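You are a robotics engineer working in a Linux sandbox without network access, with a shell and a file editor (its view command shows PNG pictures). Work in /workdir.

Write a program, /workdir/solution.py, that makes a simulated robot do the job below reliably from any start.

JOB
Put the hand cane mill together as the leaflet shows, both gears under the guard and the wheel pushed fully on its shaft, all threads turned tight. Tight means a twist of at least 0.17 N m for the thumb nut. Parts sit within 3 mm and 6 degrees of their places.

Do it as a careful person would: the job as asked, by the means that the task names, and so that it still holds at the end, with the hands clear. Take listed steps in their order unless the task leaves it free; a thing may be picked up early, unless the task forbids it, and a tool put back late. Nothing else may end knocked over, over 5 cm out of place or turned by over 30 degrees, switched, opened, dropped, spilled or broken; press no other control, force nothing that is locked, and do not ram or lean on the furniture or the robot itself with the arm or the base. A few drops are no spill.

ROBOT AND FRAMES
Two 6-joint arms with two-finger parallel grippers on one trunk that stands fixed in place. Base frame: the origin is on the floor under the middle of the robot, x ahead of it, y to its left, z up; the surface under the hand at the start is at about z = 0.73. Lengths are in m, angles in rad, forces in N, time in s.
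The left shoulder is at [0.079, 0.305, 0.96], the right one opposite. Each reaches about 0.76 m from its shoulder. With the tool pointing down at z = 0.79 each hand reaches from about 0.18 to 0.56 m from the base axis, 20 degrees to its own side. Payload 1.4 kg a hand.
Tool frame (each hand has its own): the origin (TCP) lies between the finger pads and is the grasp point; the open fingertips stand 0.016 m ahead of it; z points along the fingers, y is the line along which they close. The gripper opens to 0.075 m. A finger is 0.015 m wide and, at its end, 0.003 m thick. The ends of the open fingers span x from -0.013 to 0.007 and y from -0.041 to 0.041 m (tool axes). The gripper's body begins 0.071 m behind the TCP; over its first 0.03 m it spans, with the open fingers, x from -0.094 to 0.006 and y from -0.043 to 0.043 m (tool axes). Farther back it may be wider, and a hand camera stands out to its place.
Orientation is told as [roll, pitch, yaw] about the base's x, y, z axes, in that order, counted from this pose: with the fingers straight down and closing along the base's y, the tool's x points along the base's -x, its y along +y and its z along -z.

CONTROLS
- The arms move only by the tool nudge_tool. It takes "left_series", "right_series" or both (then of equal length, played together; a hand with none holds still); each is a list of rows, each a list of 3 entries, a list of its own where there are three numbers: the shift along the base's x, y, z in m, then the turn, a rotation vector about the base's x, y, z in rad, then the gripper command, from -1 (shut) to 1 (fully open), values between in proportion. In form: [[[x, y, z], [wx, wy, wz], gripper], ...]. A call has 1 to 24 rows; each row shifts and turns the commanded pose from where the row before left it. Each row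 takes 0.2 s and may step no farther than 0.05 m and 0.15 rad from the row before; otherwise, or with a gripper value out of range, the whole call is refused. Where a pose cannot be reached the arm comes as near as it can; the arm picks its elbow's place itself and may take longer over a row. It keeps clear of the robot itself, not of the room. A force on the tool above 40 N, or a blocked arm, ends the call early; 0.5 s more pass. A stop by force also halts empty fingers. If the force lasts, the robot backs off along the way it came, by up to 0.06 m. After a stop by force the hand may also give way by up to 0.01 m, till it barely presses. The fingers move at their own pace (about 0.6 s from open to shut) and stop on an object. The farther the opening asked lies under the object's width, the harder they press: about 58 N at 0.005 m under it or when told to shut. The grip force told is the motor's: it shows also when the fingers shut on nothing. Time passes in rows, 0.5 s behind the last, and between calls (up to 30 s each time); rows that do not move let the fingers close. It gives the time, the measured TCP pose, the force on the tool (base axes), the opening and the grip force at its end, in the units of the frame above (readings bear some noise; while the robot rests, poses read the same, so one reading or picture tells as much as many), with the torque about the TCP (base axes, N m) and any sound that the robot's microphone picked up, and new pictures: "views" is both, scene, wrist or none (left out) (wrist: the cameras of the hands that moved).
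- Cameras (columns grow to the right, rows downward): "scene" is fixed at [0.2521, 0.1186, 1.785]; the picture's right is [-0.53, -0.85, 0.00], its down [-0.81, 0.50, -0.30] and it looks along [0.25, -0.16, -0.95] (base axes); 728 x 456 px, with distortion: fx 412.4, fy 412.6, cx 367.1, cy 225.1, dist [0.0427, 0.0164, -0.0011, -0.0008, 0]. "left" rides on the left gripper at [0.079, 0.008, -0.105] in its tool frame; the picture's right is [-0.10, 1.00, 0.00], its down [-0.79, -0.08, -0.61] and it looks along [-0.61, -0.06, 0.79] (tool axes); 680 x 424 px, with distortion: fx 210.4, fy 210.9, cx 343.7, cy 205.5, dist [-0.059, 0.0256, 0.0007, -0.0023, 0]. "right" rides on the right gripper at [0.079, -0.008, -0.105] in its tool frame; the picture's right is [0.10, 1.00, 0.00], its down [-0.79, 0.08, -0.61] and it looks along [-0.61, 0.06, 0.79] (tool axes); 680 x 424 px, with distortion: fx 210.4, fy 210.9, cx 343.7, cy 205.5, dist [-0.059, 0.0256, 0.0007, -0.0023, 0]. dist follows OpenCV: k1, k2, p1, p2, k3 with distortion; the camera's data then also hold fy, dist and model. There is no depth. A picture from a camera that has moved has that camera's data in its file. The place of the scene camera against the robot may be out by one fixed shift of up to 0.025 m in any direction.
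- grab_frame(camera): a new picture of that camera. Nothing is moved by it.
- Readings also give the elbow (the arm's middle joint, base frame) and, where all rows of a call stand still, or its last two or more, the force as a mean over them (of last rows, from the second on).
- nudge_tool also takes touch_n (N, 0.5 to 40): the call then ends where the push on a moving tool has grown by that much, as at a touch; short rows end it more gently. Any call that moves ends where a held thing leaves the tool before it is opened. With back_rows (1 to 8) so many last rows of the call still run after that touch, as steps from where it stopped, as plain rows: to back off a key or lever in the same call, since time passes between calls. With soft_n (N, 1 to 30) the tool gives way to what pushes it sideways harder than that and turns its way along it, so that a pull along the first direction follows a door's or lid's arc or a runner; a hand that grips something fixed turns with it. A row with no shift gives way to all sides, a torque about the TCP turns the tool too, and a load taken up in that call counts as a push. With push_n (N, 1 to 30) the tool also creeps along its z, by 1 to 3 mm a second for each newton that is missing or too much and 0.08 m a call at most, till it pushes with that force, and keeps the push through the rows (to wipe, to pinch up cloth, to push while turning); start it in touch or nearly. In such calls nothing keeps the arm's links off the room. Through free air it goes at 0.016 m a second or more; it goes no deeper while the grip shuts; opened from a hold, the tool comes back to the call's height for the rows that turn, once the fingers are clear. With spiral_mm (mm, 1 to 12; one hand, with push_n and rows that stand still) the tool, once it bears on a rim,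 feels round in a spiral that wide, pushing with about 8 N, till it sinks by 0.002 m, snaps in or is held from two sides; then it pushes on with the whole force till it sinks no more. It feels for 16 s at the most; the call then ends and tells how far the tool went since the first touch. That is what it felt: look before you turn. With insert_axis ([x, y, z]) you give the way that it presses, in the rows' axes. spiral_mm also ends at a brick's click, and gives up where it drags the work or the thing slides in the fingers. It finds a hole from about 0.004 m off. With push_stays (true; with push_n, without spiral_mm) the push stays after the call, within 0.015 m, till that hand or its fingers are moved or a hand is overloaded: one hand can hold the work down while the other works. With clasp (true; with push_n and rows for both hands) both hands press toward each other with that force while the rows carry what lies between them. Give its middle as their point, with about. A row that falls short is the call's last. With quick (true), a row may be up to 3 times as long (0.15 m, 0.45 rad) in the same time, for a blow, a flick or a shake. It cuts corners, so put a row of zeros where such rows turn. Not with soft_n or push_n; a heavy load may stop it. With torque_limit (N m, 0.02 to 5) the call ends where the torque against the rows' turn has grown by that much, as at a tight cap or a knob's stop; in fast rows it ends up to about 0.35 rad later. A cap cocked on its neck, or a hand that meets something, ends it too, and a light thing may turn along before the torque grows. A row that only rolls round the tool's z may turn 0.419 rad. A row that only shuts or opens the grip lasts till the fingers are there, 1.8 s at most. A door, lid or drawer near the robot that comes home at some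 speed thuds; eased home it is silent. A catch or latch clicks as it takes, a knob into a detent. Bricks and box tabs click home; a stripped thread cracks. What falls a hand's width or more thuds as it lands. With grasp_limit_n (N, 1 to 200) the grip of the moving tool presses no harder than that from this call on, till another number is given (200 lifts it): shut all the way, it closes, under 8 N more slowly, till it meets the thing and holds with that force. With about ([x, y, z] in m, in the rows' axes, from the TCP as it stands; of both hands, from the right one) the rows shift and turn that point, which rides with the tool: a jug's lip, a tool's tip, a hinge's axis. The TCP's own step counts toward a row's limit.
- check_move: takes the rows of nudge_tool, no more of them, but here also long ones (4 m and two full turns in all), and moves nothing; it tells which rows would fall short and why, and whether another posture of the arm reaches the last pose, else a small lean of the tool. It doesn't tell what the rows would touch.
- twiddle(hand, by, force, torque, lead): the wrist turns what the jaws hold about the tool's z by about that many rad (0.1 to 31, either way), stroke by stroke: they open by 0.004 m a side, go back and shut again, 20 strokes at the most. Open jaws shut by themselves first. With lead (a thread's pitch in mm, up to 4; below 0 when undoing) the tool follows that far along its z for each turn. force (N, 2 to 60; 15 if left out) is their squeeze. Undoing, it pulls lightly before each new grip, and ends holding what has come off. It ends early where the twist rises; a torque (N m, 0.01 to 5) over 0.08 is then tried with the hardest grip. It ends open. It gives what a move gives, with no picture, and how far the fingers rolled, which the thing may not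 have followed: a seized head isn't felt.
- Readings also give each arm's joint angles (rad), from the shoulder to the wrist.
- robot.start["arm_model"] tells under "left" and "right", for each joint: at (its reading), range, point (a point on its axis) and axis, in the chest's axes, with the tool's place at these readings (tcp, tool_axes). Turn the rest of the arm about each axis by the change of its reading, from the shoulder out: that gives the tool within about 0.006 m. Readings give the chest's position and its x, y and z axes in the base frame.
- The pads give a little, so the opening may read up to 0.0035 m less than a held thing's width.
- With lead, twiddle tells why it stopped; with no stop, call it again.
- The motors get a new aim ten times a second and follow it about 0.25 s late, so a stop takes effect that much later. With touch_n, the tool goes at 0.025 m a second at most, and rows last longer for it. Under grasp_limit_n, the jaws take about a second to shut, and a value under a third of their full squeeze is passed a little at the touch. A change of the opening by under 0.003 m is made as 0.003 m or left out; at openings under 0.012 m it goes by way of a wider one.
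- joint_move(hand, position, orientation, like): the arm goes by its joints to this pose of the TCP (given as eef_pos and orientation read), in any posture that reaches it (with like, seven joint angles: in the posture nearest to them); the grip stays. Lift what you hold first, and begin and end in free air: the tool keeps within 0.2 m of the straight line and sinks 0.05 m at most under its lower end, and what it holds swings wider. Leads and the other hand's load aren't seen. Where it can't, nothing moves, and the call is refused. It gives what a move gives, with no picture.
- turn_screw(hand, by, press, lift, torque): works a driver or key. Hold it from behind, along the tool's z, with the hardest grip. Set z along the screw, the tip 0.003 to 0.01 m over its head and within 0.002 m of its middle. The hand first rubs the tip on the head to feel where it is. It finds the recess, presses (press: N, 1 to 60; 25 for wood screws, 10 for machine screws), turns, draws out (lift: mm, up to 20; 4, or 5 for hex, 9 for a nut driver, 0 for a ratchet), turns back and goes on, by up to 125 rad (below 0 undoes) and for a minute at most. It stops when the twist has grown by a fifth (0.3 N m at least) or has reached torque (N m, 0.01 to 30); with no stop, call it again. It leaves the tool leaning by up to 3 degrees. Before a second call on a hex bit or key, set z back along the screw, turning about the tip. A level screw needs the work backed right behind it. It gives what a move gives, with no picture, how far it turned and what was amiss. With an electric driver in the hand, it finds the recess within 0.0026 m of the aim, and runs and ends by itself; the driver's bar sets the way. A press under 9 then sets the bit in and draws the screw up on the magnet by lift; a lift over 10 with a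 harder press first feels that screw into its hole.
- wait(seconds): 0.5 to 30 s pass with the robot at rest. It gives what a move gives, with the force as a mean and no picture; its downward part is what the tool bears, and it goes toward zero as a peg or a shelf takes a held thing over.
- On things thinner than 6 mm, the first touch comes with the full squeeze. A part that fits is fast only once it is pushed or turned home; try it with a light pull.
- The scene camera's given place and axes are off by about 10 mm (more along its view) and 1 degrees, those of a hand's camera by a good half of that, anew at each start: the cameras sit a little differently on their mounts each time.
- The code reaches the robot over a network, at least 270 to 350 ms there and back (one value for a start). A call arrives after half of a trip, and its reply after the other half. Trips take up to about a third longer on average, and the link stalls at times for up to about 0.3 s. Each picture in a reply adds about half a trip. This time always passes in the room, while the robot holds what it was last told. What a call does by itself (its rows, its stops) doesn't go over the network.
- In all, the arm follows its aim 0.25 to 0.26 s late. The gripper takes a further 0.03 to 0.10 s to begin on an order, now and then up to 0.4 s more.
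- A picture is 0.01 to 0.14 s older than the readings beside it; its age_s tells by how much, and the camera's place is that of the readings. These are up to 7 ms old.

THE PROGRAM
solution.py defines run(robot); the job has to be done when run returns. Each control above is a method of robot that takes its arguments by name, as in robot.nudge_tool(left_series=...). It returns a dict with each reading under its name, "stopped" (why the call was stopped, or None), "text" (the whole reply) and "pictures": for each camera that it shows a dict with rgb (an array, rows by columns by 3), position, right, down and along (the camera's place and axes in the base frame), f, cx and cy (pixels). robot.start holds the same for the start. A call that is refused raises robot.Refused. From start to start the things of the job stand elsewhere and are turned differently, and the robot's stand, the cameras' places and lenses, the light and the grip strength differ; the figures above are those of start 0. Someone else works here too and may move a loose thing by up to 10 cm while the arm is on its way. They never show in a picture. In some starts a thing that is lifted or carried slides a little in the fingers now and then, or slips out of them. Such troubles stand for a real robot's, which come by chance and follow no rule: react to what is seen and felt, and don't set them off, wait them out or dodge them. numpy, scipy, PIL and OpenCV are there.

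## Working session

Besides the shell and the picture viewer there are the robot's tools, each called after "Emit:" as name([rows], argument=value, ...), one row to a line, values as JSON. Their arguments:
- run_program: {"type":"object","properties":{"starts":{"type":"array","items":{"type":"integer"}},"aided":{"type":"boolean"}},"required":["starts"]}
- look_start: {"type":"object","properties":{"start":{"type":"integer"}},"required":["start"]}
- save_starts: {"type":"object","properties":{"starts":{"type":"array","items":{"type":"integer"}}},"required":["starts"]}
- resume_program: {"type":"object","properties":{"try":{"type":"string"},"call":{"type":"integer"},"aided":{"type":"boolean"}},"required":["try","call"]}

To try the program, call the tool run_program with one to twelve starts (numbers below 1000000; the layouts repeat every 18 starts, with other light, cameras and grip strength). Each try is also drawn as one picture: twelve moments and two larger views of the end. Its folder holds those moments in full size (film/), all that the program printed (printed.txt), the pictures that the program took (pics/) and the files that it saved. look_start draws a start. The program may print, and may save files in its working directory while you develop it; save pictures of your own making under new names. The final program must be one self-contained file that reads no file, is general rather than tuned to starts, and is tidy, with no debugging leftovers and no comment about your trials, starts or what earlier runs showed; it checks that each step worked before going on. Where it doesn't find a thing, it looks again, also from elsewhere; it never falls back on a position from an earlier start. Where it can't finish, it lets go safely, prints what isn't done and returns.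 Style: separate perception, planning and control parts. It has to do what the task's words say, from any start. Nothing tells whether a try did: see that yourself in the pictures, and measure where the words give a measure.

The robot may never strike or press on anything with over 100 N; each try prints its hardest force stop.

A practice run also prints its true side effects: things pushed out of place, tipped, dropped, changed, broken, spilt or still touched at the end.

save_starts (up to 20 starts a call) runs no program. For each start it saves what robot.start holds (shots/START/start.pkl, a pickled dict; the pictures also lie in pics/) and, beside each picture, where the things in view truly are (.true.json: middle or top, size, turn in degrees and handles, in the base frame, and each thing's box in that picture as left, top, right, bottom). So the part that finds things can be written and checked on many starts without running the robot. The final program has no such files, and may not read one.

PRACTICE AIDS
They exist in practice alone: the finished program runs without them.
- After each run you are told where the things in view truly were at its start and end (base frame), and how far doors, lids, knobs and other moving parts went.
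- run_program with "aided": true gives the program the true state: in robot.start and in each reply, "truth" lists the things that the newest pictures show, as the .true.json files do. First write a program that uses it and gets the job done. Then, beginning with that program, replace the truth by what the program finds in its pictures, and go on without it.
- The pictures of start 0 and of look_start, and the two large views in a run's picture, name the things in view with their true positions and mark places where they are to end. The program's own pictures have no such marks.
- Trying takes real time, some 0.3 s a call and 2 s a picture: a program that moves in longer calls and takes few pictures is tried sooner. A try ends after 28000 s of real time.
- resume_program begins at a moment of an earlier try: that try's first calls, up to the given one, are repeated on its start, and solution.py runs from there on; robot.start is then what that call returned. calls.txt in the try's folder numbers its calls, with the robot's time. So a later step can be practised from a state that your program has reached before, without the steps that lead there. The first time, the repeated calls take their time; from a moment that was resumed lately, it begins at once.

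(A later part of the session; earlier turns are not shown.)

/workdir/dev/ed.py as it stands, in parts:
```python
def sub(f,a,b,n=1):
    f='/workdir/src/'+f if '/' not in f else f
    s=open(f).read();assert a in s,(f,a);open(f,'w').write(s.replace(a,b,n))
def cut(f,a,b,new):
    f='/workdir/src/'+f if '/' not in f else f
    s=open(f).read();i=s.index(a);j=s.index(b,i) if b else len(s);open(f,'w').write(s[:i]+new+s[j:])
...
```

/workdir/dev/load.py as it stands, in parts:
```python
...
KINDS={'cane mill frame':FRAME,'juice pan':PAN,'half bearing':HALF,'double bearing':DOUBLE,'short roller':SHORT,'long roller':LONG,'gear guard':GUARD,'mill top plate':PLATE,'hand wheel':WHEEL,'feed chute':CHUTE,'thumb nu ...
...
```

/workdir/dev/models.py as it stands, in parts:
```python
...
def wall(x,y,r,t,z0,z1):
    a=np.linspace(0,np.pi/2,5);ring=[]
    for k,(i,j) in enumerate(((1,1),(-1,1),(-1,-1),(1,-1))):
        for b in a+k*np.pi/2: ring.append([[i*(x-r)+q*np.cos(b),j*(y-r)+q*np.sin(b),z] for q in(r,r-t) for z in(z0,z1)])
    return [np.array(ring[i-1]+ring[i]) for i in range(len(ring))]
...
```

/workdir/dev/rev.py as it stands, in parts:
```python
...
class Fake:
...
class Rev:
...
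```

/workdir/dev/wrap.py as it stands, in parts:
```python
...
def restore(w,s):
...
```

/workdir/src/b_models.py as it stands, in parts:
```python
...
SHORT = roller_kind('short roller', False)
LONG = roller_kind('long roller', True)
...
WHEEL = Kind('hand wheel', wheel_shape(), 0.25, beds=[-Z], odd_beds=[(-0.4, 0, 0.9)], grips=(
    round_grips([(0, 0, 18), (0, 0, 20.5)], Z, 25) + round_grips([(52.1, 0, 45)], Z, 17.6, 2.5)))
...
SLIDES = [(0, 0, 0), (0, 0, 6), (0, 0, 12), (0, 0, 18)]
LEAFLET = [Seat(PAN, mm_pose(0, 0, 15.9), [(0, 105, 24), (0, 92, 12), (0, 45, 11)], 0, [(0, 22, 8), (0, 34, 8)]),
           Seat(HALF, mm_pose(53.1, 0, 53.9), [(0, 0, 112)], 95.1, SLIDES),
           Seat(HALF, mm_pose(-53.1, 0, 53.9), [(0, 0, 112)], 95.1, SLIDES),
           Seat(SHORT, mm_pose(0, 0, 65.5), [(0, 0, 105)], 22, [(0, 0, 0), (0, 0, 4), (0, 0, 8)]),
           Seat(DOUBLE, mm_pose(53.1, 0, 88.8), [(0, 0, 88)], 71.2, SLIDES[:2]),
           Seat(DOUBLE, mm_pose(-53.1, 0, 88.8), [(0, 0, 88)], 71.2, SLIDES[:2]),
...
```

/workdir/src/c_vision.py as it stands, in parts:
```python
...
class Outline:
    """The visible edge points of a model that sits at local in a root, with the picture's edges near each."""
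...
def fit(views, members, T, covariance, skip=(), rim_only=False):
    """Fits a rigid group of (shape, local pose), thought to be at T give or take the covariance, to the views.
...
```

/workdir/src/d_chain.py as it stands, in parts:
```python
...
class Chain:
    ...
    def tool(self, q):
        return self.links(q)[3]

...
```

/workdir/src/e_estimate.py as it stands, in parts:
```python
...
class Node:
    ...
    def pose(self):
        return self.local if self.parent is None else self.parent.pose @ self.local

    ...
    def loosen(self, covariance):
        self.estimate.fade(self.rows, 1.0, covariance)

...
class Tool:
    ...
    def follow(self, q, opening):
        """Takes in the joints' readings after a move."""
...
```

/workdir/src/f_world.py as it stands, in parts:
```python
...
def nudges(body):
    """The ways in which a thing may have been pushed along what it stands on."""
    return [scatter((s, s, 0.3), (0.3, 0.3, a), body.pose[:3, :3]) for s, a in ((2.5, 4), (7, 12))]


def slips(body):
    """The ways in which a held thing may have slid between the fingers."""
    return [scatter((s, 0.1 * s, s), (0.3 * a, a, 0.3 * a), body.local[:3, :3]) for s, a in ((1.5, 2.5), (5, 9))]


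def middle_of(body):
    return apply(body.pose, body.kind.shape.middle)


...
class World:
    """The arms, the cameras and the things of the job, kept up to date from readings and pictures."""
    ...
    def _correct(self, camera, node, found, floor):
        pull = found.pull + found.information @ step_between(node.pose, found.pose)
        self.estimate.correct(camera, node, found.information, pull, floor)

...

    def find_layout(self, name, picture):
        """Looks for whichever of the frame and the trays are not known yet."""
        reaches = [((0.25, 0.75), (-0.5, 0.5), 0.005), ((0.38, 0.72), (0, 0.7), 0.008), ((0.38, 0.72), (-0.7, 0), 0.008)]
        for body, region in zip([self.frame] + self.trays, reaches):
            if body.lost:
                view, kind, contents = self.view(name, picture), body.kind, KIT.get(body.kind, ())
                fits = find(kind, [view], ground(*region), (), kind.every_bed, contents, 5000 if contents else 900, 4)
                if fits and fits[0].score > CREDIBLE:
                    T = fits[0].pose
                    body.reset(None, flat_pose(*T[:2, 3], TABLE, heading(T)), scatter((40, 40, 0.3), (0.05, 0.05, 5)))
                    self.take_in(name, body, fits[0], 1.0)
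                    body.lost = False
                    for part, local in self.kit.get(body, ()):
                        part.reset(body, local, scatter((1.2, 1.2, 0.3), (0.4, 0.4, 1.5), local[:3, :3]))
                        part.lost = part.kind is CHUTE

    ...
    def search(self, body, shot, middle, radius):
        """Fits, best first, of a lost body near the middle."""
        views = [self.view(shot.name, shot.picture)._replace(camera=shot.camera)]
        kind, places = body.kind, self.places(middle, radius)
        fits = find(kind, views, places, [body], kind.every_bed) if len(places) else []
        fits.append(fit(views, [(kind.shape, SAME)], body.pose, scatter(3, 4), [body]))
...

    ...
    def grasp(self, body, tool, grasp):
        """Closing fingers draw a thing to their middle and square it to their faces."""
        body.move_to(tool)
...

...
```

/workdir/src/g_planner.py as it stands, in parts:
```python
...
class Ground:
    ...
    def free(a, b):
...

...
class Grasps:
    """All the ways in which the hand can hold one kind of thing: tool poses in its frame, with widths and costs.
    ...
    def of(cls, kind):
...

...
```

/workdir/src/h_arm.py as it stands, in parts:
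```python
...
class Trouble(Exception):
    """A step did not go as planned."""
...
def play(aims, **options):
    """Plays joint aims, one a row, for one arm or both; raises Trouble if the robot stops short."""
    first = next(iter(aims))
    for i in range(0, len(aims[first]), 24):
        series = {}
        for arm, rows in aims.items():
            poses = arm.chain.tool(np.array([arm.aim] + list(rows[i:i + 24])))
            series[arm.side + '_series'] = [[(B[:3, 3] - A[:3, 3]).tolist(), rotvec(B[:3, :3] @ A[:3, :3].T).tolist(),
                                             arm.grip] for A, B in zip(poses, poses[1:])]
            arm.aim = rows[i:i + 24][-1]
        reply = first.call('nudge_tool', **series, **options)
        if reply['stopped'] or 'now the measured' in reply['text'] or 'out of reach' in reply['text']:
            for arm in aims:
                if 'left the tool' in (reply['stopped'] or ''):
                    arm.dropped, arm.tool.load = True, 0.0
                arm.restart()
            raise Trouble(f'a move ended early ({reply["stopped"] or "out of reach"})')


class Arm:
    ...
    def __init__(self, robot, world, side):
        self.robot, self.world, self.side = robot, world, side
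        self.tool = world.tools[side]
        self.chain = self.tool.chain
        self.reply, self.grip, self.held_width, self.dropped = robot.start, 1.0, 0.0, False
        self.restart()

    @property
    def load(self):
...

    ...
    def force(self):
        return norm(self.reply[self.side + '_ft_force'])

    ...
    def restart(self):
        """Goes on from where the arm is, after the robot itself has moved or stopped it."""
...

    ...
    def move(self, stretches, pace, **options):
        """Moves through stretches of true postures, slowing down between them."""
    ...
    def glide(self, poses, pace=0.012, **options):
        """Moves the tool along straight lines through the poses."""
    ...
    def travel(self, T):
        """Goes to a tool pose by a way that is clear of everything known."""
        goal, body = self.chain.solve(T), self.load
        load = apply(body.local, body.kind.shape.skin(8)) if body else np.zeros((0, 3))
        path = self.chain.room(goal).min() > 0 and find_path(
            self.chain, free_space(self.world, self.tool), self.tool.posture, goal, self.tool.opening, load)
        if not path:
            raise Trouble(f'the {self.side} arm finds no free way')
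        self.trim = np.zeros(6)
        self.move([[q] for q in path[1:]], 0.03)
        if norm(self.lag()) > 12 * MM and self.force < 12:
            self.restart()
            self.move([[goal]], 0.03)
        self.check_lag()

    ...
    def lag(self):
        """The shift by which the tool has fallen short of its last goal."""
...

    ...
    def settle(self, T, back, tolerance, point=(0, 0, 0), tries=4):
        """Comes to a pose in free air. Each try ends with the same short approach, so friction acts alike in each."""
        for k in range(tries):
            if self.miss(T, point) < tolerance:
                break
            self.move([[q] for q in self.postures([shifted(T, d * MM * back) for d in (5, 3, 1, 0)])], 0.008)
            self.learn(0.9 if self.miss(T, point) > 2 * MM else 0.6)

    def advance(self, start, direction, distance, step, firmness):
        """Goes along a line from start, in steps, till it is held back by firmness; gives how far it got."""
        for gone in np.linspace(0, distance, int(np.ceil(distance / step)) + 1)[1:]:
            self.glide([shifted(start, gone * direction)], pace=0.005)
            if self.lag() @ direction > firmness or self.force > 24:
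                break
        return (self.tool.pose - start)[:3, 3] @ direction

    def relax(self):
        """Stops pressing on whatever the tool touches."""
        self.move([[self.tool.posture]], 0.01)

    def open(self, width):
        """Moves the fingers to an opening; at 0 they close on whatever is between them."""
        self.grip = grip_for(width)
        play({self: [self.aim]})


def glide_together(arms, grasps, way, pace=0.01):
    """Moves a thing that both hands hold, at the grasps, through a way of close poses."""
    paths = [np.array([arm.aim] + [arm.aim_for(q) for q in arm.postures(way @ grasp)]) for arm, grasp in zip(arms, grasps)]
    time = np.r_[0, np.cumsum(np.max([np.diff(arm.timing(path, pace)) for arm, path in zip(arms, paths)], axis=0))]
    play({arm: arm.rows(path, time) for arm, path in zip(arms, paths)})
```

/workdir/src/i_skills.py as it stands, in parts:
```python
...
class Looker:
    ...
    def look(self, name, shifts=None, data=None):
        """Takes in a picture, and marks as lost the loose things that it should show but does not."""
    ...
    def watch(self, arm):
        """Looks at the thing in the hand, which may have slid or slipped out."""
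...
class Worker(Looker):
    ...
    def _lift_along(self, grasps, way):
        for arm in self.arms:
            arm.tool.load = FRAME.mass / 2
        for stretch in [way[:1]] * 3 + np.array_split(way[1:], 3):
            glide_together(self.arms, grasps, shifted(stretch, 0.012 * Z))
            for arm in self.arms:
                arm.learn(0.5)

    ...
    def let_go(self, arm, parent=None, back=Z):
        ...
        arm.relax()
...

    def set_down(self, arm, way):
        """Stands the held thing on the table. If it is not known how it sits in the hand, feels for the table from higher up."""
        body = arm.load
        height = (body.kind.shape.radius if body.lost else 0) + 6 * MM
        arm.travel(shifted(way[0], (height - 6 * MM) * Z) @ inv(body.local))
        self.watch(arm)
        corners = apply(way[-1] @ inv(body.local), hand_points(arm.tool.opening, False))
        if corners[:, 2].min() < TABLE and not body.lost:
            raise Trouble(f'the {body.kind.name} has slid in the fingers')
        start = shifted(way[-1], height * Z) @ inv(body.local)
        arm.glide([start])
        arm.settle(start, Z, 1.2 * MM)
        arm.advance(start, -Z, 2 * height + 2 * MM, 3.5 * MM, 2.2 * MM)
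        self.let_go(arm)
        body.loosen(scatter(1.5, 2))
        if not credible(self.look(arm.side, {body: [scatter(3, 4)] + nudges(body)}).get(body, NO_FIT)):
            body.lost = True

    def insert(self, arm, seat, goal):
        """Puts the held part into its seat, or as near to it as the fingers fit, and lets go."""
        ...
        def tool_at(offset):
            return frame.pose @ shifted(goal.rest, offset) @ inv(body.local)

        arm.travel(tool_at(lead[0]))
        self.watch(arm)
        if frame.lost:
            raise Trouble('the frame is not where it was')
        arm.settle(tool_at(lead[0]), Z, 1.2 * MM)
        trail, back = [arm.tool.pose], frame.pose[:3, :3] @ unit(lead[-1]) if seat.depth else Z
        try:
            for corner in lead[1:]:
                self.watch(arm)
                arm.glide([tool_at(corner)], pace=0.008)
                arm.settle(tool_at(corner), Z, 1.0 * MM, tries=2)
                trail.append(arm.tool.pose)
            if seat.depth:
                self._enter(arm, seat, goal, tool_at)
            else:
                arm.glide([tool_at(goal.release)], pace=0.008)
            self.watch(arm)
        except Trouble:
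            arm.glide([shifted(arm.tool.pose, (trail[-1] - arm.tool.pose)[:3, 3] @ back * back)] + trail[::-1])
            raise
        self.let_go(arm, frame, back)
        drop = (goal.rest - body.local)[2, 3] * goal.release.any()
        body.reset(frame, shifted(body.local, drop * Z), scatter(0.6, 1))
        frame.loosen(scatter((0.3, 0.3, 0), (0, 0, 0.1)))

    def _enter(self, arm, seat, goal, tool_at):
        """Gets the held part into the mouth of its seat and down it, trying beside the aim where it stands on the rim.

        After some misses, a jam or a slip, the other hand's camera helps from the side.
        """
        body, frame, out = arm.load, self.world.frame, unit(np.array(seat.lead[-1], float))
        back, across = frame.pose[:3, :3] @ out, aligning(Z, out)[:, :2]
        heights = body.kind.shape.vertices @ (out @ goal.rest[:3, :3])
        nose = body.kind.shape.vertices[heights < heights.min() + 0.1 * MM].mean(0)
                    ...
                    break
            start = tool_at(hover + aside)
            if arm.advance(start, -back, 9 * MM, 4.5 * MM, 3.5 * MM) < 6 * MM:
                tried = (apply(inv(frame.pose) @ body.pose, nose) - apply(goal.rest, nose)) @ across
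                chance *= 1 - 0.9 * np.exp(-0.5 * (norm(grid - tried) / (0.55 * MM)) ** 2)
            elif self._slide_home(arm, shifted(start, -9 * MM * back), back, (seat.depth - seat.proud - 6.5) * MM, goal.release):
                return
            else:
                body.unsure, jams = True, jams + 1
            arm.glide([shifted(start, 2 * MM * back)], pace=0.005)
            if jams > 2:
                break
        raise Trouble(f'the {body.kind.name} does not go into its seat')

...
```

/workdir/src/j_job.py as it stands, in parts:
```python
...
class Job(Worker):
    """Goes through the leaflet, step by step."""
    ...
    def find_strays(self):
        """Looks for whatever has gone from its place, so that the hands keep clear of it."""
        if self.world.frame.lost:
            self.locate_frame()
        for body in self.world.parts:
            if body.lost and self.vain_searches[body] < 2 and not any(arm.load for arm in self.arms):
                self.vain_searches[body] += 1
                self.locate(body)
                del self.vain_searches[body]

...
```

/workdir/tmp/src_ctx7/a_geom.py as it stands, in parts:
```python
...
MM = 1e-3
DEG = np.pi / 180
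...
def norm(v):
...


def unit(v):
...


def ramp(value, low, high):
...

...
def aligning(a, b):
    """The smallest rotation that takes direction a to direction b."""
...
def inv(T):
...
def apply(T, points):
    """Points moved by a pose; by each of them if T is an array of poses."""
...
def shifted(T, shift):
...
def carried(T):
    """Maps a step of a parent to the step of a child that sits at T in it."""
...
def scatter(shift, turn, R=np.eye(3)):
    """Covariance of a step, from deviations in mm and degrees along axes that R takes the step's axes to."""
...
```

View /workdir/tmp/a.png

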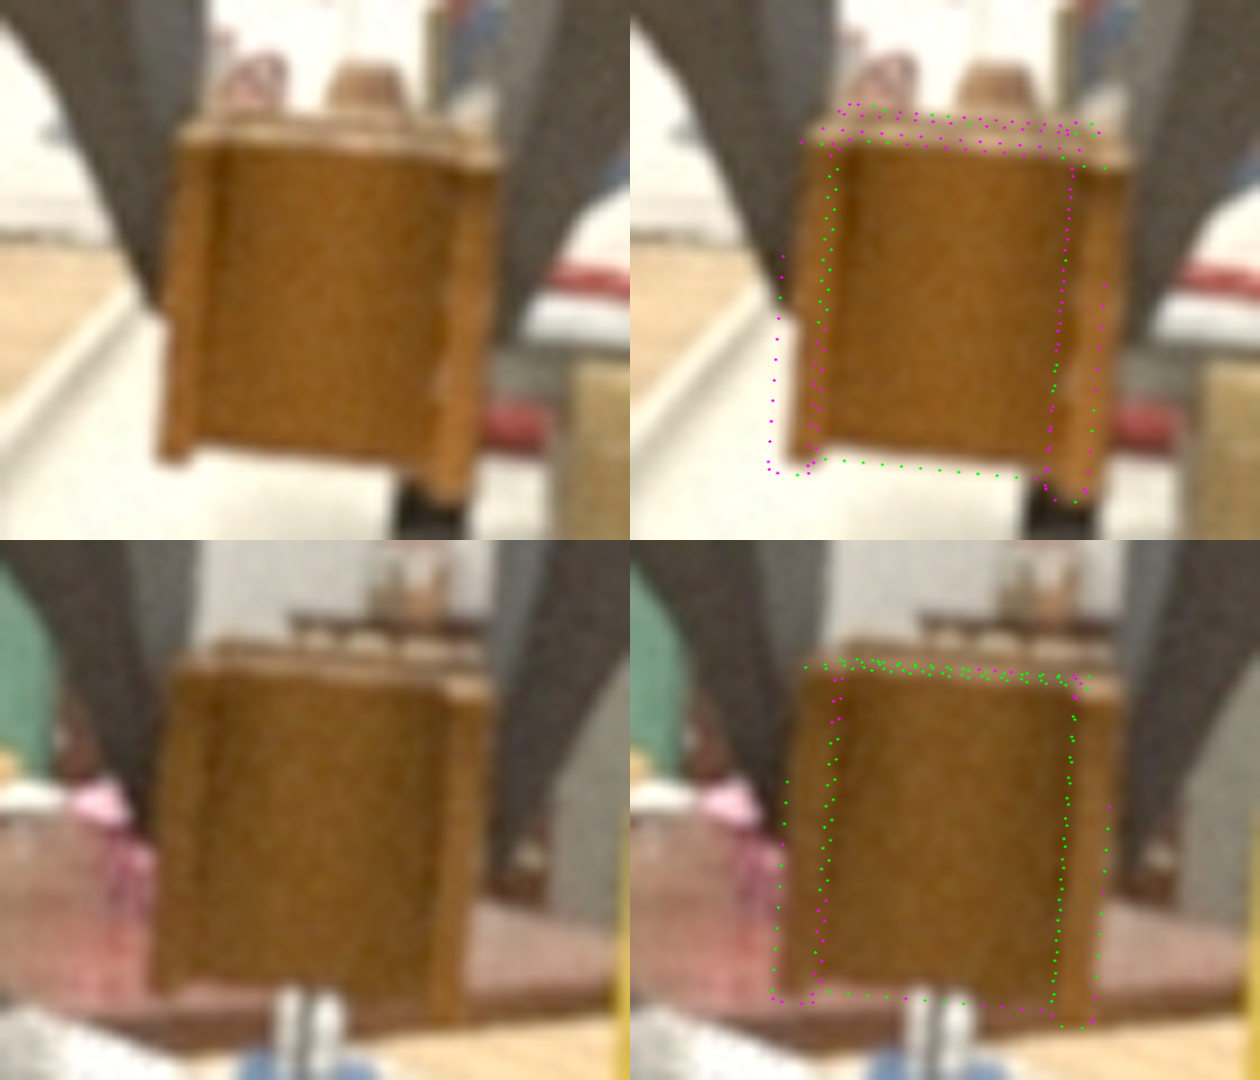

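```bash
cd /workdir && cat > dev/held.py <<'E'
"""Replays each step of logged runs from its checkpoint; gives the errors of the held part near its seat."""
exec(open('/workdir/dev/rev.py').read())
import sys,re
np.set_printoptions(precision=1,suppress=True,linewidth=200)
if os.environ.get('X'): exec(open(os.environ['X']).read())
steps=eval(sys.argv[1]);res={}
for run in sys.argv[2:]:
    R=Rev(run);picks=[l.split() for l in open(R.dir+'/log.txt') if ' pick ' in l and 'TROUBLE' not in l]
    for k in steps:
        if not os.path.exists(f'{R.dir}/ck_{k}.pkl'): continue
        ck=pickle.load(open(f'{R.dir}/ck_{k}.pkl','rb'));pk=[p for p in picks if int(p[0])>=ck['calls']]
        if not pk or pk[0][-1]!='seat' or int(pk[0][0])>ck['calls']+6: continue
        w=Job(Fake(ck['start']));restore(w,ck['state']);W=w.world;side=pk[0][3];body=W.bodies[int(re.search(r'\d+$',pk[0][2])[0])];tool=W.tools[side];n=0;e=None;U=0
        for r in R.L['rows']:
            if r['call']<=ck['calls']: continue
            if r['kind']!='look':
                W.follow(r['reply']);f=r['reply'][side+'_grasp_force']
                if not body.held and f>20:
                    G=Grasps.of(body.kind).poses;W.grasp(body,tool,G[norm((G-inv(body.pose)@tool.pose)[:,:3].reshape(-1,12)*np.tile([1,1,1,30],3)).argmin()])
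                elif body.held and f<5: break
                continue
            m=r['meta'];f=R.files[tuple(np.round(m['position'],4))+(round(m.get('age_s',0),3),)]
            if body.held: body.loosen(scatter(0.08,0.1))
            fits=w.look(r['name'],{body:slips(body) if body.held else nudges(body)},data=dict(m,rgb=np.array(Image.open(f).convert('RGB'))))
            if body.held:
                n+=1;T=r['truth'];fr=[t for t in T if t['name']=='cane mill frame'];c=[t for t in T if KINDS.get(t['name']) is body.kind]
                if fr and c and n>2:
                    t=min(c,key=lambda t:norm(t['centre']-middle_of(body)))
                    d=(middle_of(body)-t['centre']-(middle_of(W.frame)-2.8*MM*Z-fr[0]['centre']))@W.frame.pose[:3,:3]*1e3
                    ax=0 if body.kind in(SHORT,LONG) else 2
                    e=np.r_[d,min(t['tilt'],180-t['tilt'])-np.arccos(abs(body.pose[2,2]))/DEG,fits[body].score*100 if body in fits else 0,body.unsure]
                if n>4: break
        if e is not None: res.setdefault(k,[]).append(e)
for k,E in sorted(res.items()):
    E=np.array(E);print(k,LEAFLET[k].kind.name[:6],len(E),'mean',E[:,:3].mean(0),'sd',E[:,:3].std(0),'tilt',E[:,3].round().astype(int) if LEAFLET[k].kind not in(SHORT,LONG,WHEEL) else '','score %.0f'%E[:,4].mean(),'U',int(E[:,5].sum()))
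E
cat > tmp/x2.py <<'E'
def _shares(self, spacing):
    apart, normal = self.pixels[:, None] - self.pixels, self.normal[:, None]
    across = abs((apart * normal).sum(2))
    along = abs(apart[..., 0] * normal[..., 1] - apart[..., 1] * normal[..., 0])
    alike = self.normal @ self.normal.T
    beside = ramp(along, 0.8 * spacing, 0.2 * spacing) * (abs(alike) > 0.9)
    bundle = ramp(across, 6, 4) * beside
    self.gradient = (bundle * np.sign(alike)) @ self.gradient / np.maximum(bundle.sum(1), 1)[:, None]
    return 1 / np.maximum((ramp(across, 2.2, 0.8) * beside).sum(1), 1)
Outline._shares=_shares
E
RUNS=$(echo 022_start{0,2,4,6,11,13,15,17}); time (python dev/held.py "range(15)" $RUNS > tmp/h0.txt & X=tmp/x2.py python dev/held.py "range(15)" $RUNS > tmp/h1.txt; wait); cat tmp/h0.txt; echo; cat tmp/h1.txt
```

```text
0 juice  1 mean [-0.5  0.7  0.4] sd [0. 0. 0.] tilt [1] score 74 U 0
1 half b 8 mean [ 0.4 -0.4 -0.5] sd [0.5 0.6 0.5] tilt [2 1 0 1 3 3 2 5] score 66 U 0
2 half b 7 mean [-0.2  0.3  0.7] sd [0.5 0.6 0.6] tilt [0 1 1 3 0 2 0] score 56 U 0
3 short  7 mean [ 1.2 -0.4  0.1] sd [0.7 0.8 0.3] tilt  score 45 U 0
4 double 7 mean [0.3 0.1 0.4] sd [0.4 0.4 0.4] tilt [1 0 0 1 1 0 0] score 66 U 0
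5 double 7 mean [0.  0.3 1.1] sd [0.4 0.5 0.5] tilt [ 0  0  1  0  0  1 -1] score 63 U 0
6 long r 7 mean [0.8 0.2 0.2] sd [0.5 0.6 0.3] tilt  score 50 U 0
7 half b 6 mean [ 0.2 -0.3  0.7] sd [0.5 0.3 0.4] tilt [0 1 1 1 1 0] score 59 U 0
8 half b 6 mean [-0.2  0.5  1.4] sd [0.6 0.6 0.3] tilt [1 2 1 1 1 1] score 60 U 0
9 top pl 3 mean [ 0.3 -0.2  0.3] sd [0.6 0.2 0.1] tilt [0 0 0] score 72 U 0
10 thumb  3 mean [0.3 0.1 0.1] sd [0.3 0.4 0.3] tilt [1 1 1] score 65 U 0
11 thumb  7 mean [0.1 0.2 0.2] sd [0.7 0.1 0.3] tilt [ 0 -1  0  1 -1 -1  0] score 68 U 0
14 hand w 4 mean [-0.1 -0.   0.3] sd [0.6 0.1 0.3] tilt  score 67 U 0

0 juice  1 mean [-0.5  0.7  0.3] sd [0. 0. 0.] tilt [1] score 74 U 0
1 half b 8 mean [ 0.4 -0.3 -0.3] sd [0.5 0.5 0.4] tilt [ 2  1 -1  1  2  2  1  2] score 64 U 0
2 half b 7 mean [-0.1  0.3  0.7] sd [0.5 0.6 0.6] tilt [-1  1  1  2  0  2  0] score 57 U 0
3 short  7 mean [ 1.2 -0.4  0.1] sd [0.7 0.8 0.3] tilt  score 44 U 0
4 double 7 mean [0.3 0.1 0.4] sd [0.4 0.4 0.4] tilt [1 0 0 1 1 0 0] score 65 U 0
5 double 7 mean [0.  0.3 1. ] sd [0.5 0.5 0.5] tilt [ 0  0  1  0 -1  0 -1] score 63 U 0
6 long r 7 mean [1.  0.2 0.2] sd [0.6 0.6 0.2] tilt  score 49 U 0
7 half b 6 mean [ 0.2 -0.3  0.7] sd [0.5 0.3 0.4] tilt [0 1 1 1 1 0] score 58 U 0
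8 half b 6 mean [-0.2  0.5  1.4] sd [0.6 0.6 0.3] tilt [1 2 0 0 1 1] score 60 U 0
9 top pl 3 mean [ 0.3 -0.2  0.3] sd [0.6 0.3 0.1] tilt [0 0 0] score 72 U 0
10 thumb  3 mean [0.3 0.  0.1] sd [0.2 0.4 0.3] tilt [1 1 1] score 66 U 0
11 thumb  7 mean [0.1 0.2 0.2] sd [0.7 0.1 0.2] tilt [ 0 -1 -1  1 -1 -1  0] score 68 U 0
14 hand w 4 mean [-0.  -0.1  0.3] sd [0.6 0.2 0.3] tilt  score 67 U 0
real	5m31.992s
user	10m47.970s
sys	0m2.934s
```

```bash
cd /workdir && cat tmp/x2.py tmp/x1.py > tmp/x3.py; X=tmp/x3.py python tmp/hand1.py 022_start{11,13,0,17} -v | grep -E "fit|start|grasped" | cut -c1-150
```

```text
  grasped [-1.5 -0.  16.9] -47.9 sd [0.5 0.6 0.5 0.6 0.8 0.8]
   fit step [ 1.2  0.3 -0.9 -2.1 -0.5 -1.4] free [ 1.3  0.3 -1.2 -3.9 -0.7 -1.7] sd [0.2 1.  0.1 1.  0.5 0.7] 0.66
   fit step [ 0.1 -0.4 -0.7 -0.9 -0.2  0.5] free [-0.4 -1.6 -0.8 -2.7 -0.8  2.8] sd [0.4 0.8 0.2 0.8 0.5 1.4] 0.63
   fit step [ 0.1 -0.  -0.2 -0.7  0.   0.2] free [-0.  -0.8 -0.4 -2.8 -0.1  0.9] sd [0.3 0.8 0.2 1.  0.5 1.1] 0.65
   fit step [-0.   0.  -0.3 -0.6 -0.2  0.3] free [-1.2 -0.3 -0.4 -1.7 -0.7  4.2] sd [0.8 0.8 0.1 0.7 0.5 2.7] 0.67
022_start11 T0/E1.2 T2/E0.7 T3/E0.5 T3/E0.3
  grasped [-1.3 -0.1 17.2] -48.1 sd [0.5 0.6 0.8 0.6 0.8 0.8]
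   fit step [ 1.4  0.4 -0.5 -1.8 -0.9 -1.3] free [ 1.5  1.  -0.8 -3.3 -1.3 -2. ] sd [0.2 1.  0.2 1.  0.5 0.8] 0.60
   fit step [ 0.3 -0.4  0.1 -0.2  0.1  0.1] free [ 0.2 -1.4  0.2 -0.8  0.   0.7] sd [0.4 0.9 0.2 0.8 0.6 1.4] 0.59
   fit step [ 0.2 -0.5 -0.1 -0.3  0.   0.1] free [ 0.2 -1.6 -0.1 -1.  -0.1  0.5] sd [0.4 0.8 0.1 0.8 0.5 1.3] 0.60
   fit step [ 0.1 -0.5 -0.  -0.  -0.   0.1] free [ 0.1 -1.4  0.  -0.5 -0.1  0.5] sd [0.4 0.8 0.1 0.8 0.5 1.3] 0.60
022_start13 T0/E1.3 T2/E0.7 T2/E1.1 T2/E1.1
  grasped [-1.3  0.  17.3] -48.0 sd [0.5 0.7 0.6 0.6 0.8 0.8]
   fit step [ 0.5 -0.  -0.4 -1.3  0.4 -0.4] free [ 1.3 -0.7 -0.6 -3.1  0.3 -2.9] sd [0.7 0.8 0.2 1.  0.5 2.3] 0.69
   fit step [-0.  -0.7 -0.2 -0.3  0.2  0.1] free [-0.2 -1.8 -0.2 -1.   0.1  1.2] sd [0.8 0.7 0.1 0.8 0.5 2.5] 0.63
   fit step [-0.  -0.1  0.1 -0.1 -0.1  0.3] free [-0.7 -0.2  0.1 -0.2 -0.3  2.4] sd [0.7 0.7 0.1 0.8 0.5 2.4] 0.67
   fit step [-0.2  0.4 -0.1 -0.  -0.1  0.5] free [-0.2  1.8 -0.7 -0.7 -1.2 -0.2] sd [0.1 1.2 0.5 1.8 1.  0.9] 0.63
022_start0 T0/E0.9 T1/E0.1 T2/E0.3 T2/E0.5
  grasped [-1.3 -0.  17.7] -48.0 sd [0.5 0.7 0.8 0.6 0.8 0.8]
   fit step [ 1.1  0.2  0.  -1.4 -0.3 -0. ] free [ 1.8 -0.4 -0.2 -3.5 -0.7 -2.5] sd [1.4 0.8 0.2 1.  0.6 4.6] 0.52
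   fit step [ 0.2 -0.4 -0.  -0.5  0.4  0.3] free [-0.3 -1.4 -0.1 -2.   0.8  2.1] sd [0.5 0.8 0.2 1.  0.5 1.6] 0.58
   fit step [ 0.1 -0.1 -0.5 -0.7  0.3  0. ] free [ 2.2 -0.9 -0.7 -3.2  0.4 -6.8] sd [1.5 0.8 0.2 1.  0.6 4.9] 0.56
   fit step [ 0.1 -0.  -0.4 -0.7 -0.  -0.2] free [ 2.8 -0.9 -0.6 -2.8 -0.7 -8.9] sd [1.2 0.8 0.2 0.9 0.5 4. ] 0.56
022_start17 T0/E1.3 T3/E2.1 T4/E2.5 T4/E2.3
```

```bash
cd /workdir && cat > tmp/x4.py <<'E'
def take_in(self, name, body, found, slack=0.0):
    camera, shape = self.cameras[name], body.kind.shape
    ray = apply(inv(body.pose), camera.pose[:3, 3]) - shape.middle
    size = norm(ray) / shape.radius
    blur = scatter(np.array([0, 0, size * norm(ray) * (1.0 if name == 'scene' else 1.4)]), np.array([1, 1, 0]) * 0.013 * size / shape.radius, aligning(unit(ray), Z))
    A = carried(pose(-shape.middle))
    self._correct(camera, body, found, scatter(0.12 + 0.8 * norm(ray) + 2 * slack, 0.08 + 0.5 * slack) + A @ blur @ A.T)
World.take_in=take_in
E
cat tmp/x2.py tmp/x4.py > tmp/x5.py; grep -n "^def carried" -A7 src/a_geom.py; RUNS=$(echo 022_start{0,2,4,6,11,13,15,17}); time (X=tmp/x4.py python dev/held.py "range(15)" $RUNS > tmp/h0.txt & X=tmp/x5.py python dev/held.py "range(15)" $RUNS > tmp/h1.txt; wait); cat tmp/h0.txt; echo; cat tmp/h1.txt
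```

```text
122:def carried(T):
123-    """Maps a step of a parent to the step of a child that sits at T in it."""
124-    R = T[:3, :3].T
125-    return np.block([[R, -R @ skew(T[:3, 3])], [np.zeros((3, 3)), R]])
126-
127-
128-def heading(T):
129-    return np.arctan2(T[1, 0], T[0, 0])
0 juice  1 mean [-0.6  0.6  0.4] sd [0. 0. 0.] tilt [1] score 74 U 0
1 half b 8 mean [ 0.3 -0.4 -0.5] sd [0.5 0.6 0.6] tilt [ 1  0  0 -1  0  0  0  1] score 63 U 0
2 half b 7 mean [-0.2  0.3  0.6] sd [0.5 0.6 0.6] tilt [ 0 -2  0  1 -1  1 -1] score 56 U 0
3 short  7 mean [ 1.1 -0.4  0.1] sd [0.7 0.8 0.3] tilt  score 44 U 0
4 double 7 mean [0.3 0.1 0.4] sd [0.4 0.4 0.4] tilt [ 0  0 -1  1  0  0  0] score 66 U 0
5 double 7 mean [0.  0.4 1. ] sd [0.4 0.5 0.4] tilt [0 0 1 0 0 1 0] score 62 U 0
6 long r 7 mean [0.8 0.2 0.2] sd [0.5 0.6 0.3] tilt  score 50 U 0
7 half b 6 mean [ 0.2 -0.4  0.6] sd [0.5 0.4 0.4] tilt [0 0 1 0 1 0] score 60 U 0
8 half b 6 mean [-0.2  0.5  1.4] sd [0.7 0.7 0.3] tilt [1 1 0 0 0 1] score 59 U 0
9 top pl 3 mean [ 0.3 -0.2  0.4] sd [0.6 0.2 0.1] tilt [0 0 0] score 72 U 0
10 thumb  3 mean [0.3 0.  0. ] sd [0.3 0.5 0.2] tilt [0 0 0] score 63 U 0
11 thumb  7 mean [0.1 0.1 0.2] sd [0.7 0.2 0.4] tilt [ 0  0 -1  0  0  0  1] score 70 U 0
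14 hand w 4 mean [ 0.  -0.2  0.2] sd [0.6 0.2 0.3] tilt  score 67 U 0

0 juice  1 mean [-0.4  0.6  0.4] sd [0. 0. 0.] tilt [1] score 75 U 0
1 half b 8 mean [ 0.4 -0.3 -0.1] sd [0.6 0.6 0.4] tilt [ 1  0  0 -2  0  0  0  0] score 62 U 0
2 half b 7 mean [-0.2  0.3  0.6] sd [0.5 0.6 0.6] tilt [ 0 -2  0  1 -1  1 -1] score 56 U 0
3 short  7 mean [ 1.1 -0.3  0.1] sd [0.6 0.8 0.3] tilt  score 45 U 0
4 double 7 mean [0.3 0.1 0.4] sd [0.4 0.4 0.4] tilt [ 0  0 -1  1  0  0  0] score 66 U 0
5 double 7 mean [0.  0.4 1. ] sd [0.4 0.5 0.4] tilt [0 0 1 0 0 1 0] score 62 U 0
6 long r 7 mean [1.  0.2 0.2] sd [0.6 0.6 0.2] tilt  score 50 U 0
7 half b 6 mean [ 0.2 -0.4  0.7] sd [0.5 0.4 0.4] tilt [0 0 0 0 1 0] score 60 U 0
8 half b 6 mean [-0.2  0.5  1.3] sd [0.6 0.7 0.3] tilt [1 1 0 0 0 1] score 60 U 0
9 top pl 3 mean [ 0.3 -0.2  0.3] sd [0.6 0.2 0.1] tilt [0 0 0] score 72 U 0
10 thumb  3 mean [0.2 0.  0. ] sd [0.3 0.5 0.3] tilt [0 0 0] score 63 U 0
11 thumb  7 mean [0.1 0.2 0.2] sd [0.7 0.2 0.3] tilt [ 0  0 -1  0  0  0  0] score 69 U 0
14 hand w 4 mean [ 0.  -0.2  0.3] sd [0.6 0.1 0.3] tilt  score 67 U 0
real	4m48.720s
user	9m23.185s
sys	0m2.391s
```

```bash
cd /workdir && cat > tmp/e1.py <<'E'
import sys;sys.path.insert(0,'/workdir/dev')
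from ed import *
cut('f_world.py','    def take_in(','    def find_layout','''    def take_in(self, name, body, found, slack=0.0):
        """Corrects the estimate by a fit. Blur changes how large and how tilted a thing looks, so those count for less."""
        camera, shape = self.cameras[name], body.kind.shape
        ray = apply(inv(body.pose), camera.pose[:3, 3]) - shape.middle
        smallness, at_middle = norm(ray) / shape.radius, carried(pose(-shape.middle))
        blur = smallness * Z * norm(ray) * (1.0 if name == 'scene' else 1.4), smallness * (X + Y) * 0.011 / shape.radius
        floor = at_middle @ scatter(*blur, aligning(unit(ray), Z)) @ at_middle.T
        self._correct(camera, body, found, floor + scatter(0.12 + 0.8 * norm(ray) + 2 * slack, 0.08 + 0.5 * slack))

''')
f='h_arm.py'
sub(f,'''                    arm.dropped, arm.tool.load = True, 0.0
''','''                    arm.dropped, arm.tool.load = True, 0.0
                else:
                    arm.blocked = bool(reply['stopped'])
''')
sub(f,'''        self.reply, self.grip, self.held_width, self.dropped = robot.start, 1.0, 0.0, False
''','''        self.reply, self.grip, self.held_width, self.leeway = robot.start, 1.0, 0.0, np.zeros(3)
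        self.dropped = self.blocked = False
''')
sub(f,"return norm(self.reply[self.side + '_ft_force'])","return np.array(self.reply[self.side + '_ft_force'])")
sub(f,"and self.force < 12:","and norm(self.force) < 7:")
sub(f,'''            self.restart()
            raise Trouble(f'the {self.side} arm has not got''','''            self.blocked = True
            raise Trouble(f'the {self.side} arm has not got''')
sub(f,'''        for k in range(tries):
            if self.miss''','''        self.leeway = np.zeros(3)
        for _ in range(tries):
            if self.miss''')
cut(f,'    def advance(','    def open(','''    def advance(self, start, direction, distance, step, firmness):
        """Goes along a line from start, in steps, till it is held back by firmness; gives how far it got.

        It gives way to a push from the side, as the soft arm would else wedge what it holds against a wall.
        """
        for gone in np.linspace(0, distance, int(np.ceil(distance / step)) + 1)[1:]:
            for _ in range(4):
                self.glide([shifted(start, gone * direction + self.leeway)], pace=0.005)
                push = self.force - self.force @ direction * direction
                self.leeway = self.leeway + 1.5 * MM * ramp(norm(push), 2.5, 10) * unit(push)
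                held_back = self.lag() @ direction > firmness or norm(self.force) > 24
                if not held_back or norm(push) < 4.5:
                    break
            if held_back:
                break
        return (self.tool.pose - start)[:3, 3] @ direction

    def back_out(self, direction, distance):
        """Draws the tool back gently. Tells whether it has come free."""
        self.relax()
        return self.advance(self.tool.pose, direction, max(distance, MM), 6 * MM, 9 * MM) > distance - 9 * MM

    def relax(self):
        """Stops pressing on whatever the tool touches."""
        self.leeway = np.zeros(3)
        self.move([[self.tool.posture]], 0.01)

''')
f='i_skills.py'
cut(f,"        trail, back = [arm.tool.pose]","        self.let_go(arm, frame, back)",'''        trail, back = [arm.tool.pose], frame.pose[:3, :3] @ unit(lead[-1]) if seat.depth else Z
        try:
            for corner, onward in zip(lead, lead[1:]):
                self._thread(arm, tool_at, corner, onward)
                trail.append(arm.tool.pose)
            if seat.depth:
                self._enter(arm, seat, goal, tool_at)
            else:
                arm.settle(tool_at(lead[-1]), Z, 1.0 * MM, tries=2)
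                arm.glide([tool_at(goal.release)], pace=0.008)
            self.watch(arm)
        except Trouble:
            if arm.back_out(back, (trail[-1] - arm.tool.pose)[:3, 3] @ back):
                arm.glide(trail[::-1])
                raise
''')
sub(f,'''    def _enter(''','''    def _thread(self, arm, tool_at, corner, onward):
        """Brings the held part from one corner of its way in to the next, trying beside the line if it catches."""
        ahead, length = self.world.frame.pose[:3, :3] @ unit(onward - corner), norm(onward - corner)
        for aside in np.array([0, 1.5, -1.5])[:, None] * MM * unit(np.cross(onward - corner, Z)):
            arm.settle(tool_at(corner + aside), -ahead, 0.8 * MM, tries=3)
            self.watch(arm)
            if arm.advance(tool_at(corner + aside), ahead, length, 10 * MM, 6 * MM) > length - 7 * MM:
                return
            arm.glide([tool_at(corner)], pace=0.008)
        raise Trouble(f'the {arm.load.kind.name} catches on its way in')

    def _enter(''')
sub(f,'''                body.unsure, jams = True, jams + 1
''','''                body.unsure, jams = True, jams + 1
                if not arm.back_out(back, (start - arm.tool.pose)[:3, 3] @ back):
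                    return
''')
sub(f,'''    def set_down(''','''    def get_free(self):
        """Lifts each hand that has run into something, and looks at what is there. A load that is caught is let go."""
        for arm in self.arms:
            if arm.blocked:
                arm.blocked = False
                if not arm.back_out(Z, 0.035) and arm.load:
                    arm.load.lost = True
                    self.let_go(arm)
                self.look(arm.side, {self.world.frame: nudges(self.world.frame)})

    def set_down(''')
f='j_job.py'
sub(f,'''keep clear of it."""
''','''keep clear of it."""
        self.get_free()
''')
sub(f,'''            try:
                for arm in self.arms:
                    if arm.load:''','''            try:
                self.get_free()
                for arm in self.arms:
                    if arm.load:''')
f='b_models.py'
sub(f,"95.1, SLIDES)","95.1, SLIDES, lean=52)",2)
sub(f,"71.2, SLIDES[:2])","71.2, SLIDES[:2], lean=52)",2)
E
python tmp/e1.py; grep -n "^def unit" -A3 src/a_geom.py; grep -v "look\| > " runs/022_start6/log.txt | sed -E 's/ +/ /g; s/\[ /[/g' | awk '$1>=1040' | grep -Ev "close_on|withdraw|let_go| fetch | deliver | finish |recover|inspect|MOVED|TRUTH|adopt" | cut -c1-125 | head -120
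```

```text
29:def unit(v):
30-    return v / (norm(v)[..., None] + 1e-12)
31-
32-
1040 !! twiddle None [] 6.999
1049 !! twiddle None [] 6.999
1058 !! twiddle None [] 6.999
1069 !! twiddle None [] 6.999
1076 !! twiddle None [] 6.999
1086 !! twiddle the twist at the wrist rose to the torque asked for [] 3.822
1095 !! twiddle the twist at the wrist rose to the torque asked for [] 6.126
1100 = True
1100 CHECKPOINT 12 call 1100 t 2246 cpu 244
1100 install feed chute
1100 route inf
1100 route inf
1100 locate feed_chute10
1100 search feed_chute10 [729.6 -18.3 750. ] 0.33
1100 -> fit 0.60/89[726.2 -18.6 743.4] fit 0.59/88[729.2 -18.2 741.5] fit 0.54/85[724.6 -19.8 742.3]
1103 search feed_chute10 [726.2 -18.6 743.4] 0.12
1103 -> fit 0.72/137[729.2 -18.3 741.6] fit 0.72/136[729.6 -18.2 741.2] fit 0.66/148[719.6 -21. 752. ]
1109 search feed_chute10 [731. -19.7 740.2] 0.025
1109 -> fit 0.73/134[731.6 -20.3 739.7] fit 0.73/135[731.6 -20.3 739.7] fit 0.72/121[732.1 -20.9 738.9]
1109 route inf
1109 route inf
1109 pick feed_chute10 right w36 g[-17.3 -17. 69.7] z[55 83 -8] slanted 
1127 set_down right 
1148 locate feed_chute10
1148 search feed_chute10 [341. 259.2 750. ] 0.33
1148 -> fit 0.57/90[575.1 475.6 733.5] fit 0.60/64[515.6 529.7 749.8] fit 0.58/60[455.7 535.4 747.5]
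1152 search feed_chute10 [575.1 475.6 733.5] 0.12
1152 -> fit 0.53/111[551.4 491.3 746.6] fit 0.54/103[569.7 484.5 767.4] fit 0.50/91[616. 485.5 770. ]
1154 search feed_chute10 [551.4 491.3 746.6] 0.025
1154 -> fit 0.49/157[541.7 484.6 763.3] fit 0.48/158[540.1 484.4 763.8] fit 0.46/162[552.9 484.9 763. ]
1156 search feed_chute10 [515.6 529.7 749.8] 0.12
1156 -> fit 0.39/145[613.1 475.9 728.2] fit 0.37/139[613.2 463.8 730.6] fit 0.37/144[550.4 486. 751.2]
1158 search feed_chute10 [341. 259.2 750. ] 0.12
1158 -> fit 0.73/113[348.4 258.9 742.3] fit 0.59/106[360.5 245.4 742.3] fit 0.60/94[352. 247.8 756.5]
1160 search feed_chute10 [348.5 257.9 741.8] 0.025
1160 -> fit 0.70/146[348.5 257.5 741.1] fit 0.70/144[348.6 257.5 741. ] fit 0.54/143[353.5 251.2 741.1]
1160 route inf
1160 route inf
1160 pick feed_chute10 left w52 g[-19.8 7.6 69.6] z[97 23 -6] slanted 
1174 set_down left 
1201 locate feed_chute10
1201 search feed_chute10 [331.7 150.1 750. ] 0.33
1201 -> fit 0.69/167[330.9 149.7 743.3] fit 0.70/153[331.7 150.1 741.5] fit 0.65/159[329.4 147.7 745.8]
1204 search feed_chute10 [330.9 149.7 743.3] 0.12
1204 -> fit 0.70/111[333.9 150.7 738.4] fit 0.68/119[336.7 151.4 731. ] fit 0.59/137[329.8 147.3 747.6]
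1206 search feed_chute10 [330.4 149.2 741.6] 0.025
1206 -> fit 0.70/173[330.2 149.2 741.8] fit 0.69/171[330.3 149.3 742.1] fit 0.60/174[332.1 149.5 742.7]
1206 route inf
1206 route inf
1206 pick feed_chute10 left w65 g[-19.9 8. 69.5] z[99 16 -5] slanted 
1221 set_down left 
1248 locate feed_chute10
1248 search feed_chute10 [329.9 149.8 750. ] 0.33
1248 -> fit 0.70/157[330. 147.7 741.2] fit 0.70/157[329.9 147.7 741.5] fit 0.50/159[344.9 157.7 741.7]
1251 search feed_chute10 [330. 147.7 741.2] 0.12
1251 -> fit 0.78/114[331.2 148.2 741.5] fit 0.75/114[331.2 148.1 741.8] fit 0.57/112[331.1 147.9 741.7]
1253 search feed_chute10 [329.3 146.4 742.4] 0.025
1253 -> fit 0.74/180[329.2 146. 742.1] fit 0.74/180[329.2 146.1 742.3] fit 0.63/176[329. 145.3 740.8]
1253 route inf
1253 route inf
1253 pick feed_chute10 right w23 g[-18.8 33.5 68.4] z[80 -59 13] slanted 
1269 set_down right 
1290 !! nudge_tool stopped in row 2 (right hand): the held thing left the tool; the commanded pose is now the measured one []
1290 TROUBLE set_down a move ended early (stopped in row 2 (right hand): the held thing left the tool; the commanded pose is 
1291 locate feed_chute10
1291 search feed_chute10 [340.7 -459.2 750. ] 0.33
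1291 -> fit 0.72/186[344.4 -463.2 743.1] fit 0.52/214[343.7 -460.6 744.2] fit 0.51/194[344. -462.3 745.2]
1294 search feed_chute10 [344.4 -463.2 743.1] 0.12
1294 -> fit 0.70/146[345.1 -464.4 741.9] fit 0.64/154[344.6 -462.3 744.3] fit 0.62/128[341.6 -481.7 743.1]
1296 search feed_chute10 [344.5 -463.1 740.6] 0.025
1296 -> fit 0.79/124[344.3 -463.1 740.7] fit 0.74/127[341.4 -462.4 746.1] fit 0.54/124[336.3 -479.7 749.4]
1296 route inf
1296 route inf
1296 pick feed_chute10 right w57 g[-19.5 6.6 69.9] z[91 39 -11] slanted 
1309 set_down right 
1337 locate feed_chute10
1337 search feed_chute10 [331.5 147.7 750. ] 0.33
1337 -> fit 0.72/126[332.3 151. 743.2] fit 0.67/132[333.5 153.5 743.9] fit 0.52/132[334.5 154.5 748.4]
1340 search feed_chute10 [332.3 151. 743.2] 0.12
1340 -> fit 0.76/118[331. 151.6 736.2] fit 0.75/114[331.4 152. 737.4] fit 0.55/123[328.7 156.6 741.9]
1344 search feed_chute10 [333.5 148.5 741.8] 0.025
1344 -> fit 0.70/165[333.4 148.6 742.4] fit 0.69/165[333.4 148.6 742.3] fit 0.64/158[333.4 148.8 742.6]
1344 route inf
1344 route inf
1344 pick feed_chute10 left w53 g[-20. -11.4 69.5] z[99 -11 -6] slanted 
1357 set_down left 
1384 locate feed_chute10
1384 search feed_chute10 [340.2 259. 750. ] 0.33
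1384 -> fit 0.70/141[338. 258.5 742.9] fit 0.68/135[337.7 258.4 743.4] fit 0.55/142[301.3 499.4 737.1]
1387 search feed_chute10 [338. 258.5 742.9] 0.12
1387 -> fit 0.76/120[339.3 258.9 741.8] fit 0.75/114[338.4 258.6 742.8] fit 0.62/125[329.6 242.7 744.4]
1389 search feed_chute10 [335.9 258.9 743.4] 0.025
1389 -> fit 0.72/163[336. 259.4 744.3] fit 0.71/164[335.9 259.4 744.4] fit 0.54/156[329.7 250.8 749.9]
1389 route inf
1389 route inf
1389 pick feed_chute10 left w20 g[-19.9 30.7 70.1] z[98 -12 -15] slanted 
1402 set_down left 
1428 locate feed_chute10
1428 search feed_chute10 [250.9 330.2 750. ] 0.33
1428 -> fit 0.77/148[252.5 333.8 743.2] fit 0.60/182[238.7 523. 757.5] fit 0.57/187[243.2 503.1 778.1]
1431 search feed_chute10 [252.5 333.8 743.2] 0.12
1431 -> fit 0.74/125[253.6 331.9 741.2] fit 0.71/134[253.5 332. 741.7] fit 0.64/104[241.1 333.4 757.4]
1433 search feed_chute10 [251.9 333.3 743.2] 0.025
1433 -> fit 0.73/163[251.9 333.4 743.3] fit 0.72/163[251.8 333.5 743.2] fit 0.56/163[252.3 334.9 743.9]
1433 route inf
1433 route inf
1433 pick feed_chute10 left w19 g[-19.7 31.7 69.6] z[95 -29 -7] slanted 
1446 set_down left 
1473 locate feed_chute10
1473 search feed_chute10 [248.2 328.2 750. ] 0.33
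1473 -> fit 0.79/133[245.7 329.4 744.1] fit 0.75/138[245.4 329.6 743.2] fit 0.58/137[240.2 312.3 744.4]
1476 search feed_chute10 [245.7 329.4 744.1] 0.12
1476 -> fit 0.78/108[247.7 328.6 745.5] fit 0.75/107[247.5 328.5 747.9] fit 0.66/116[242.3 330.1 752.7]
1478 search feed_chute10 [246.7 328.6 743.4] 0.025
1478 -> fit 0.73/168[246.4 328.9 742.9] fit 0.73/169[246.4 329. 742.9] fit 0.68/152[245.1 332.4 736.4]
1478 route inf
1478 route inf
1478 pick feed_chute10 left w33 g[-19.6 -10.1 70.3] z[93 -31 -18] slanted 
1492 set_down left 
1519 locate feed_chute10
```

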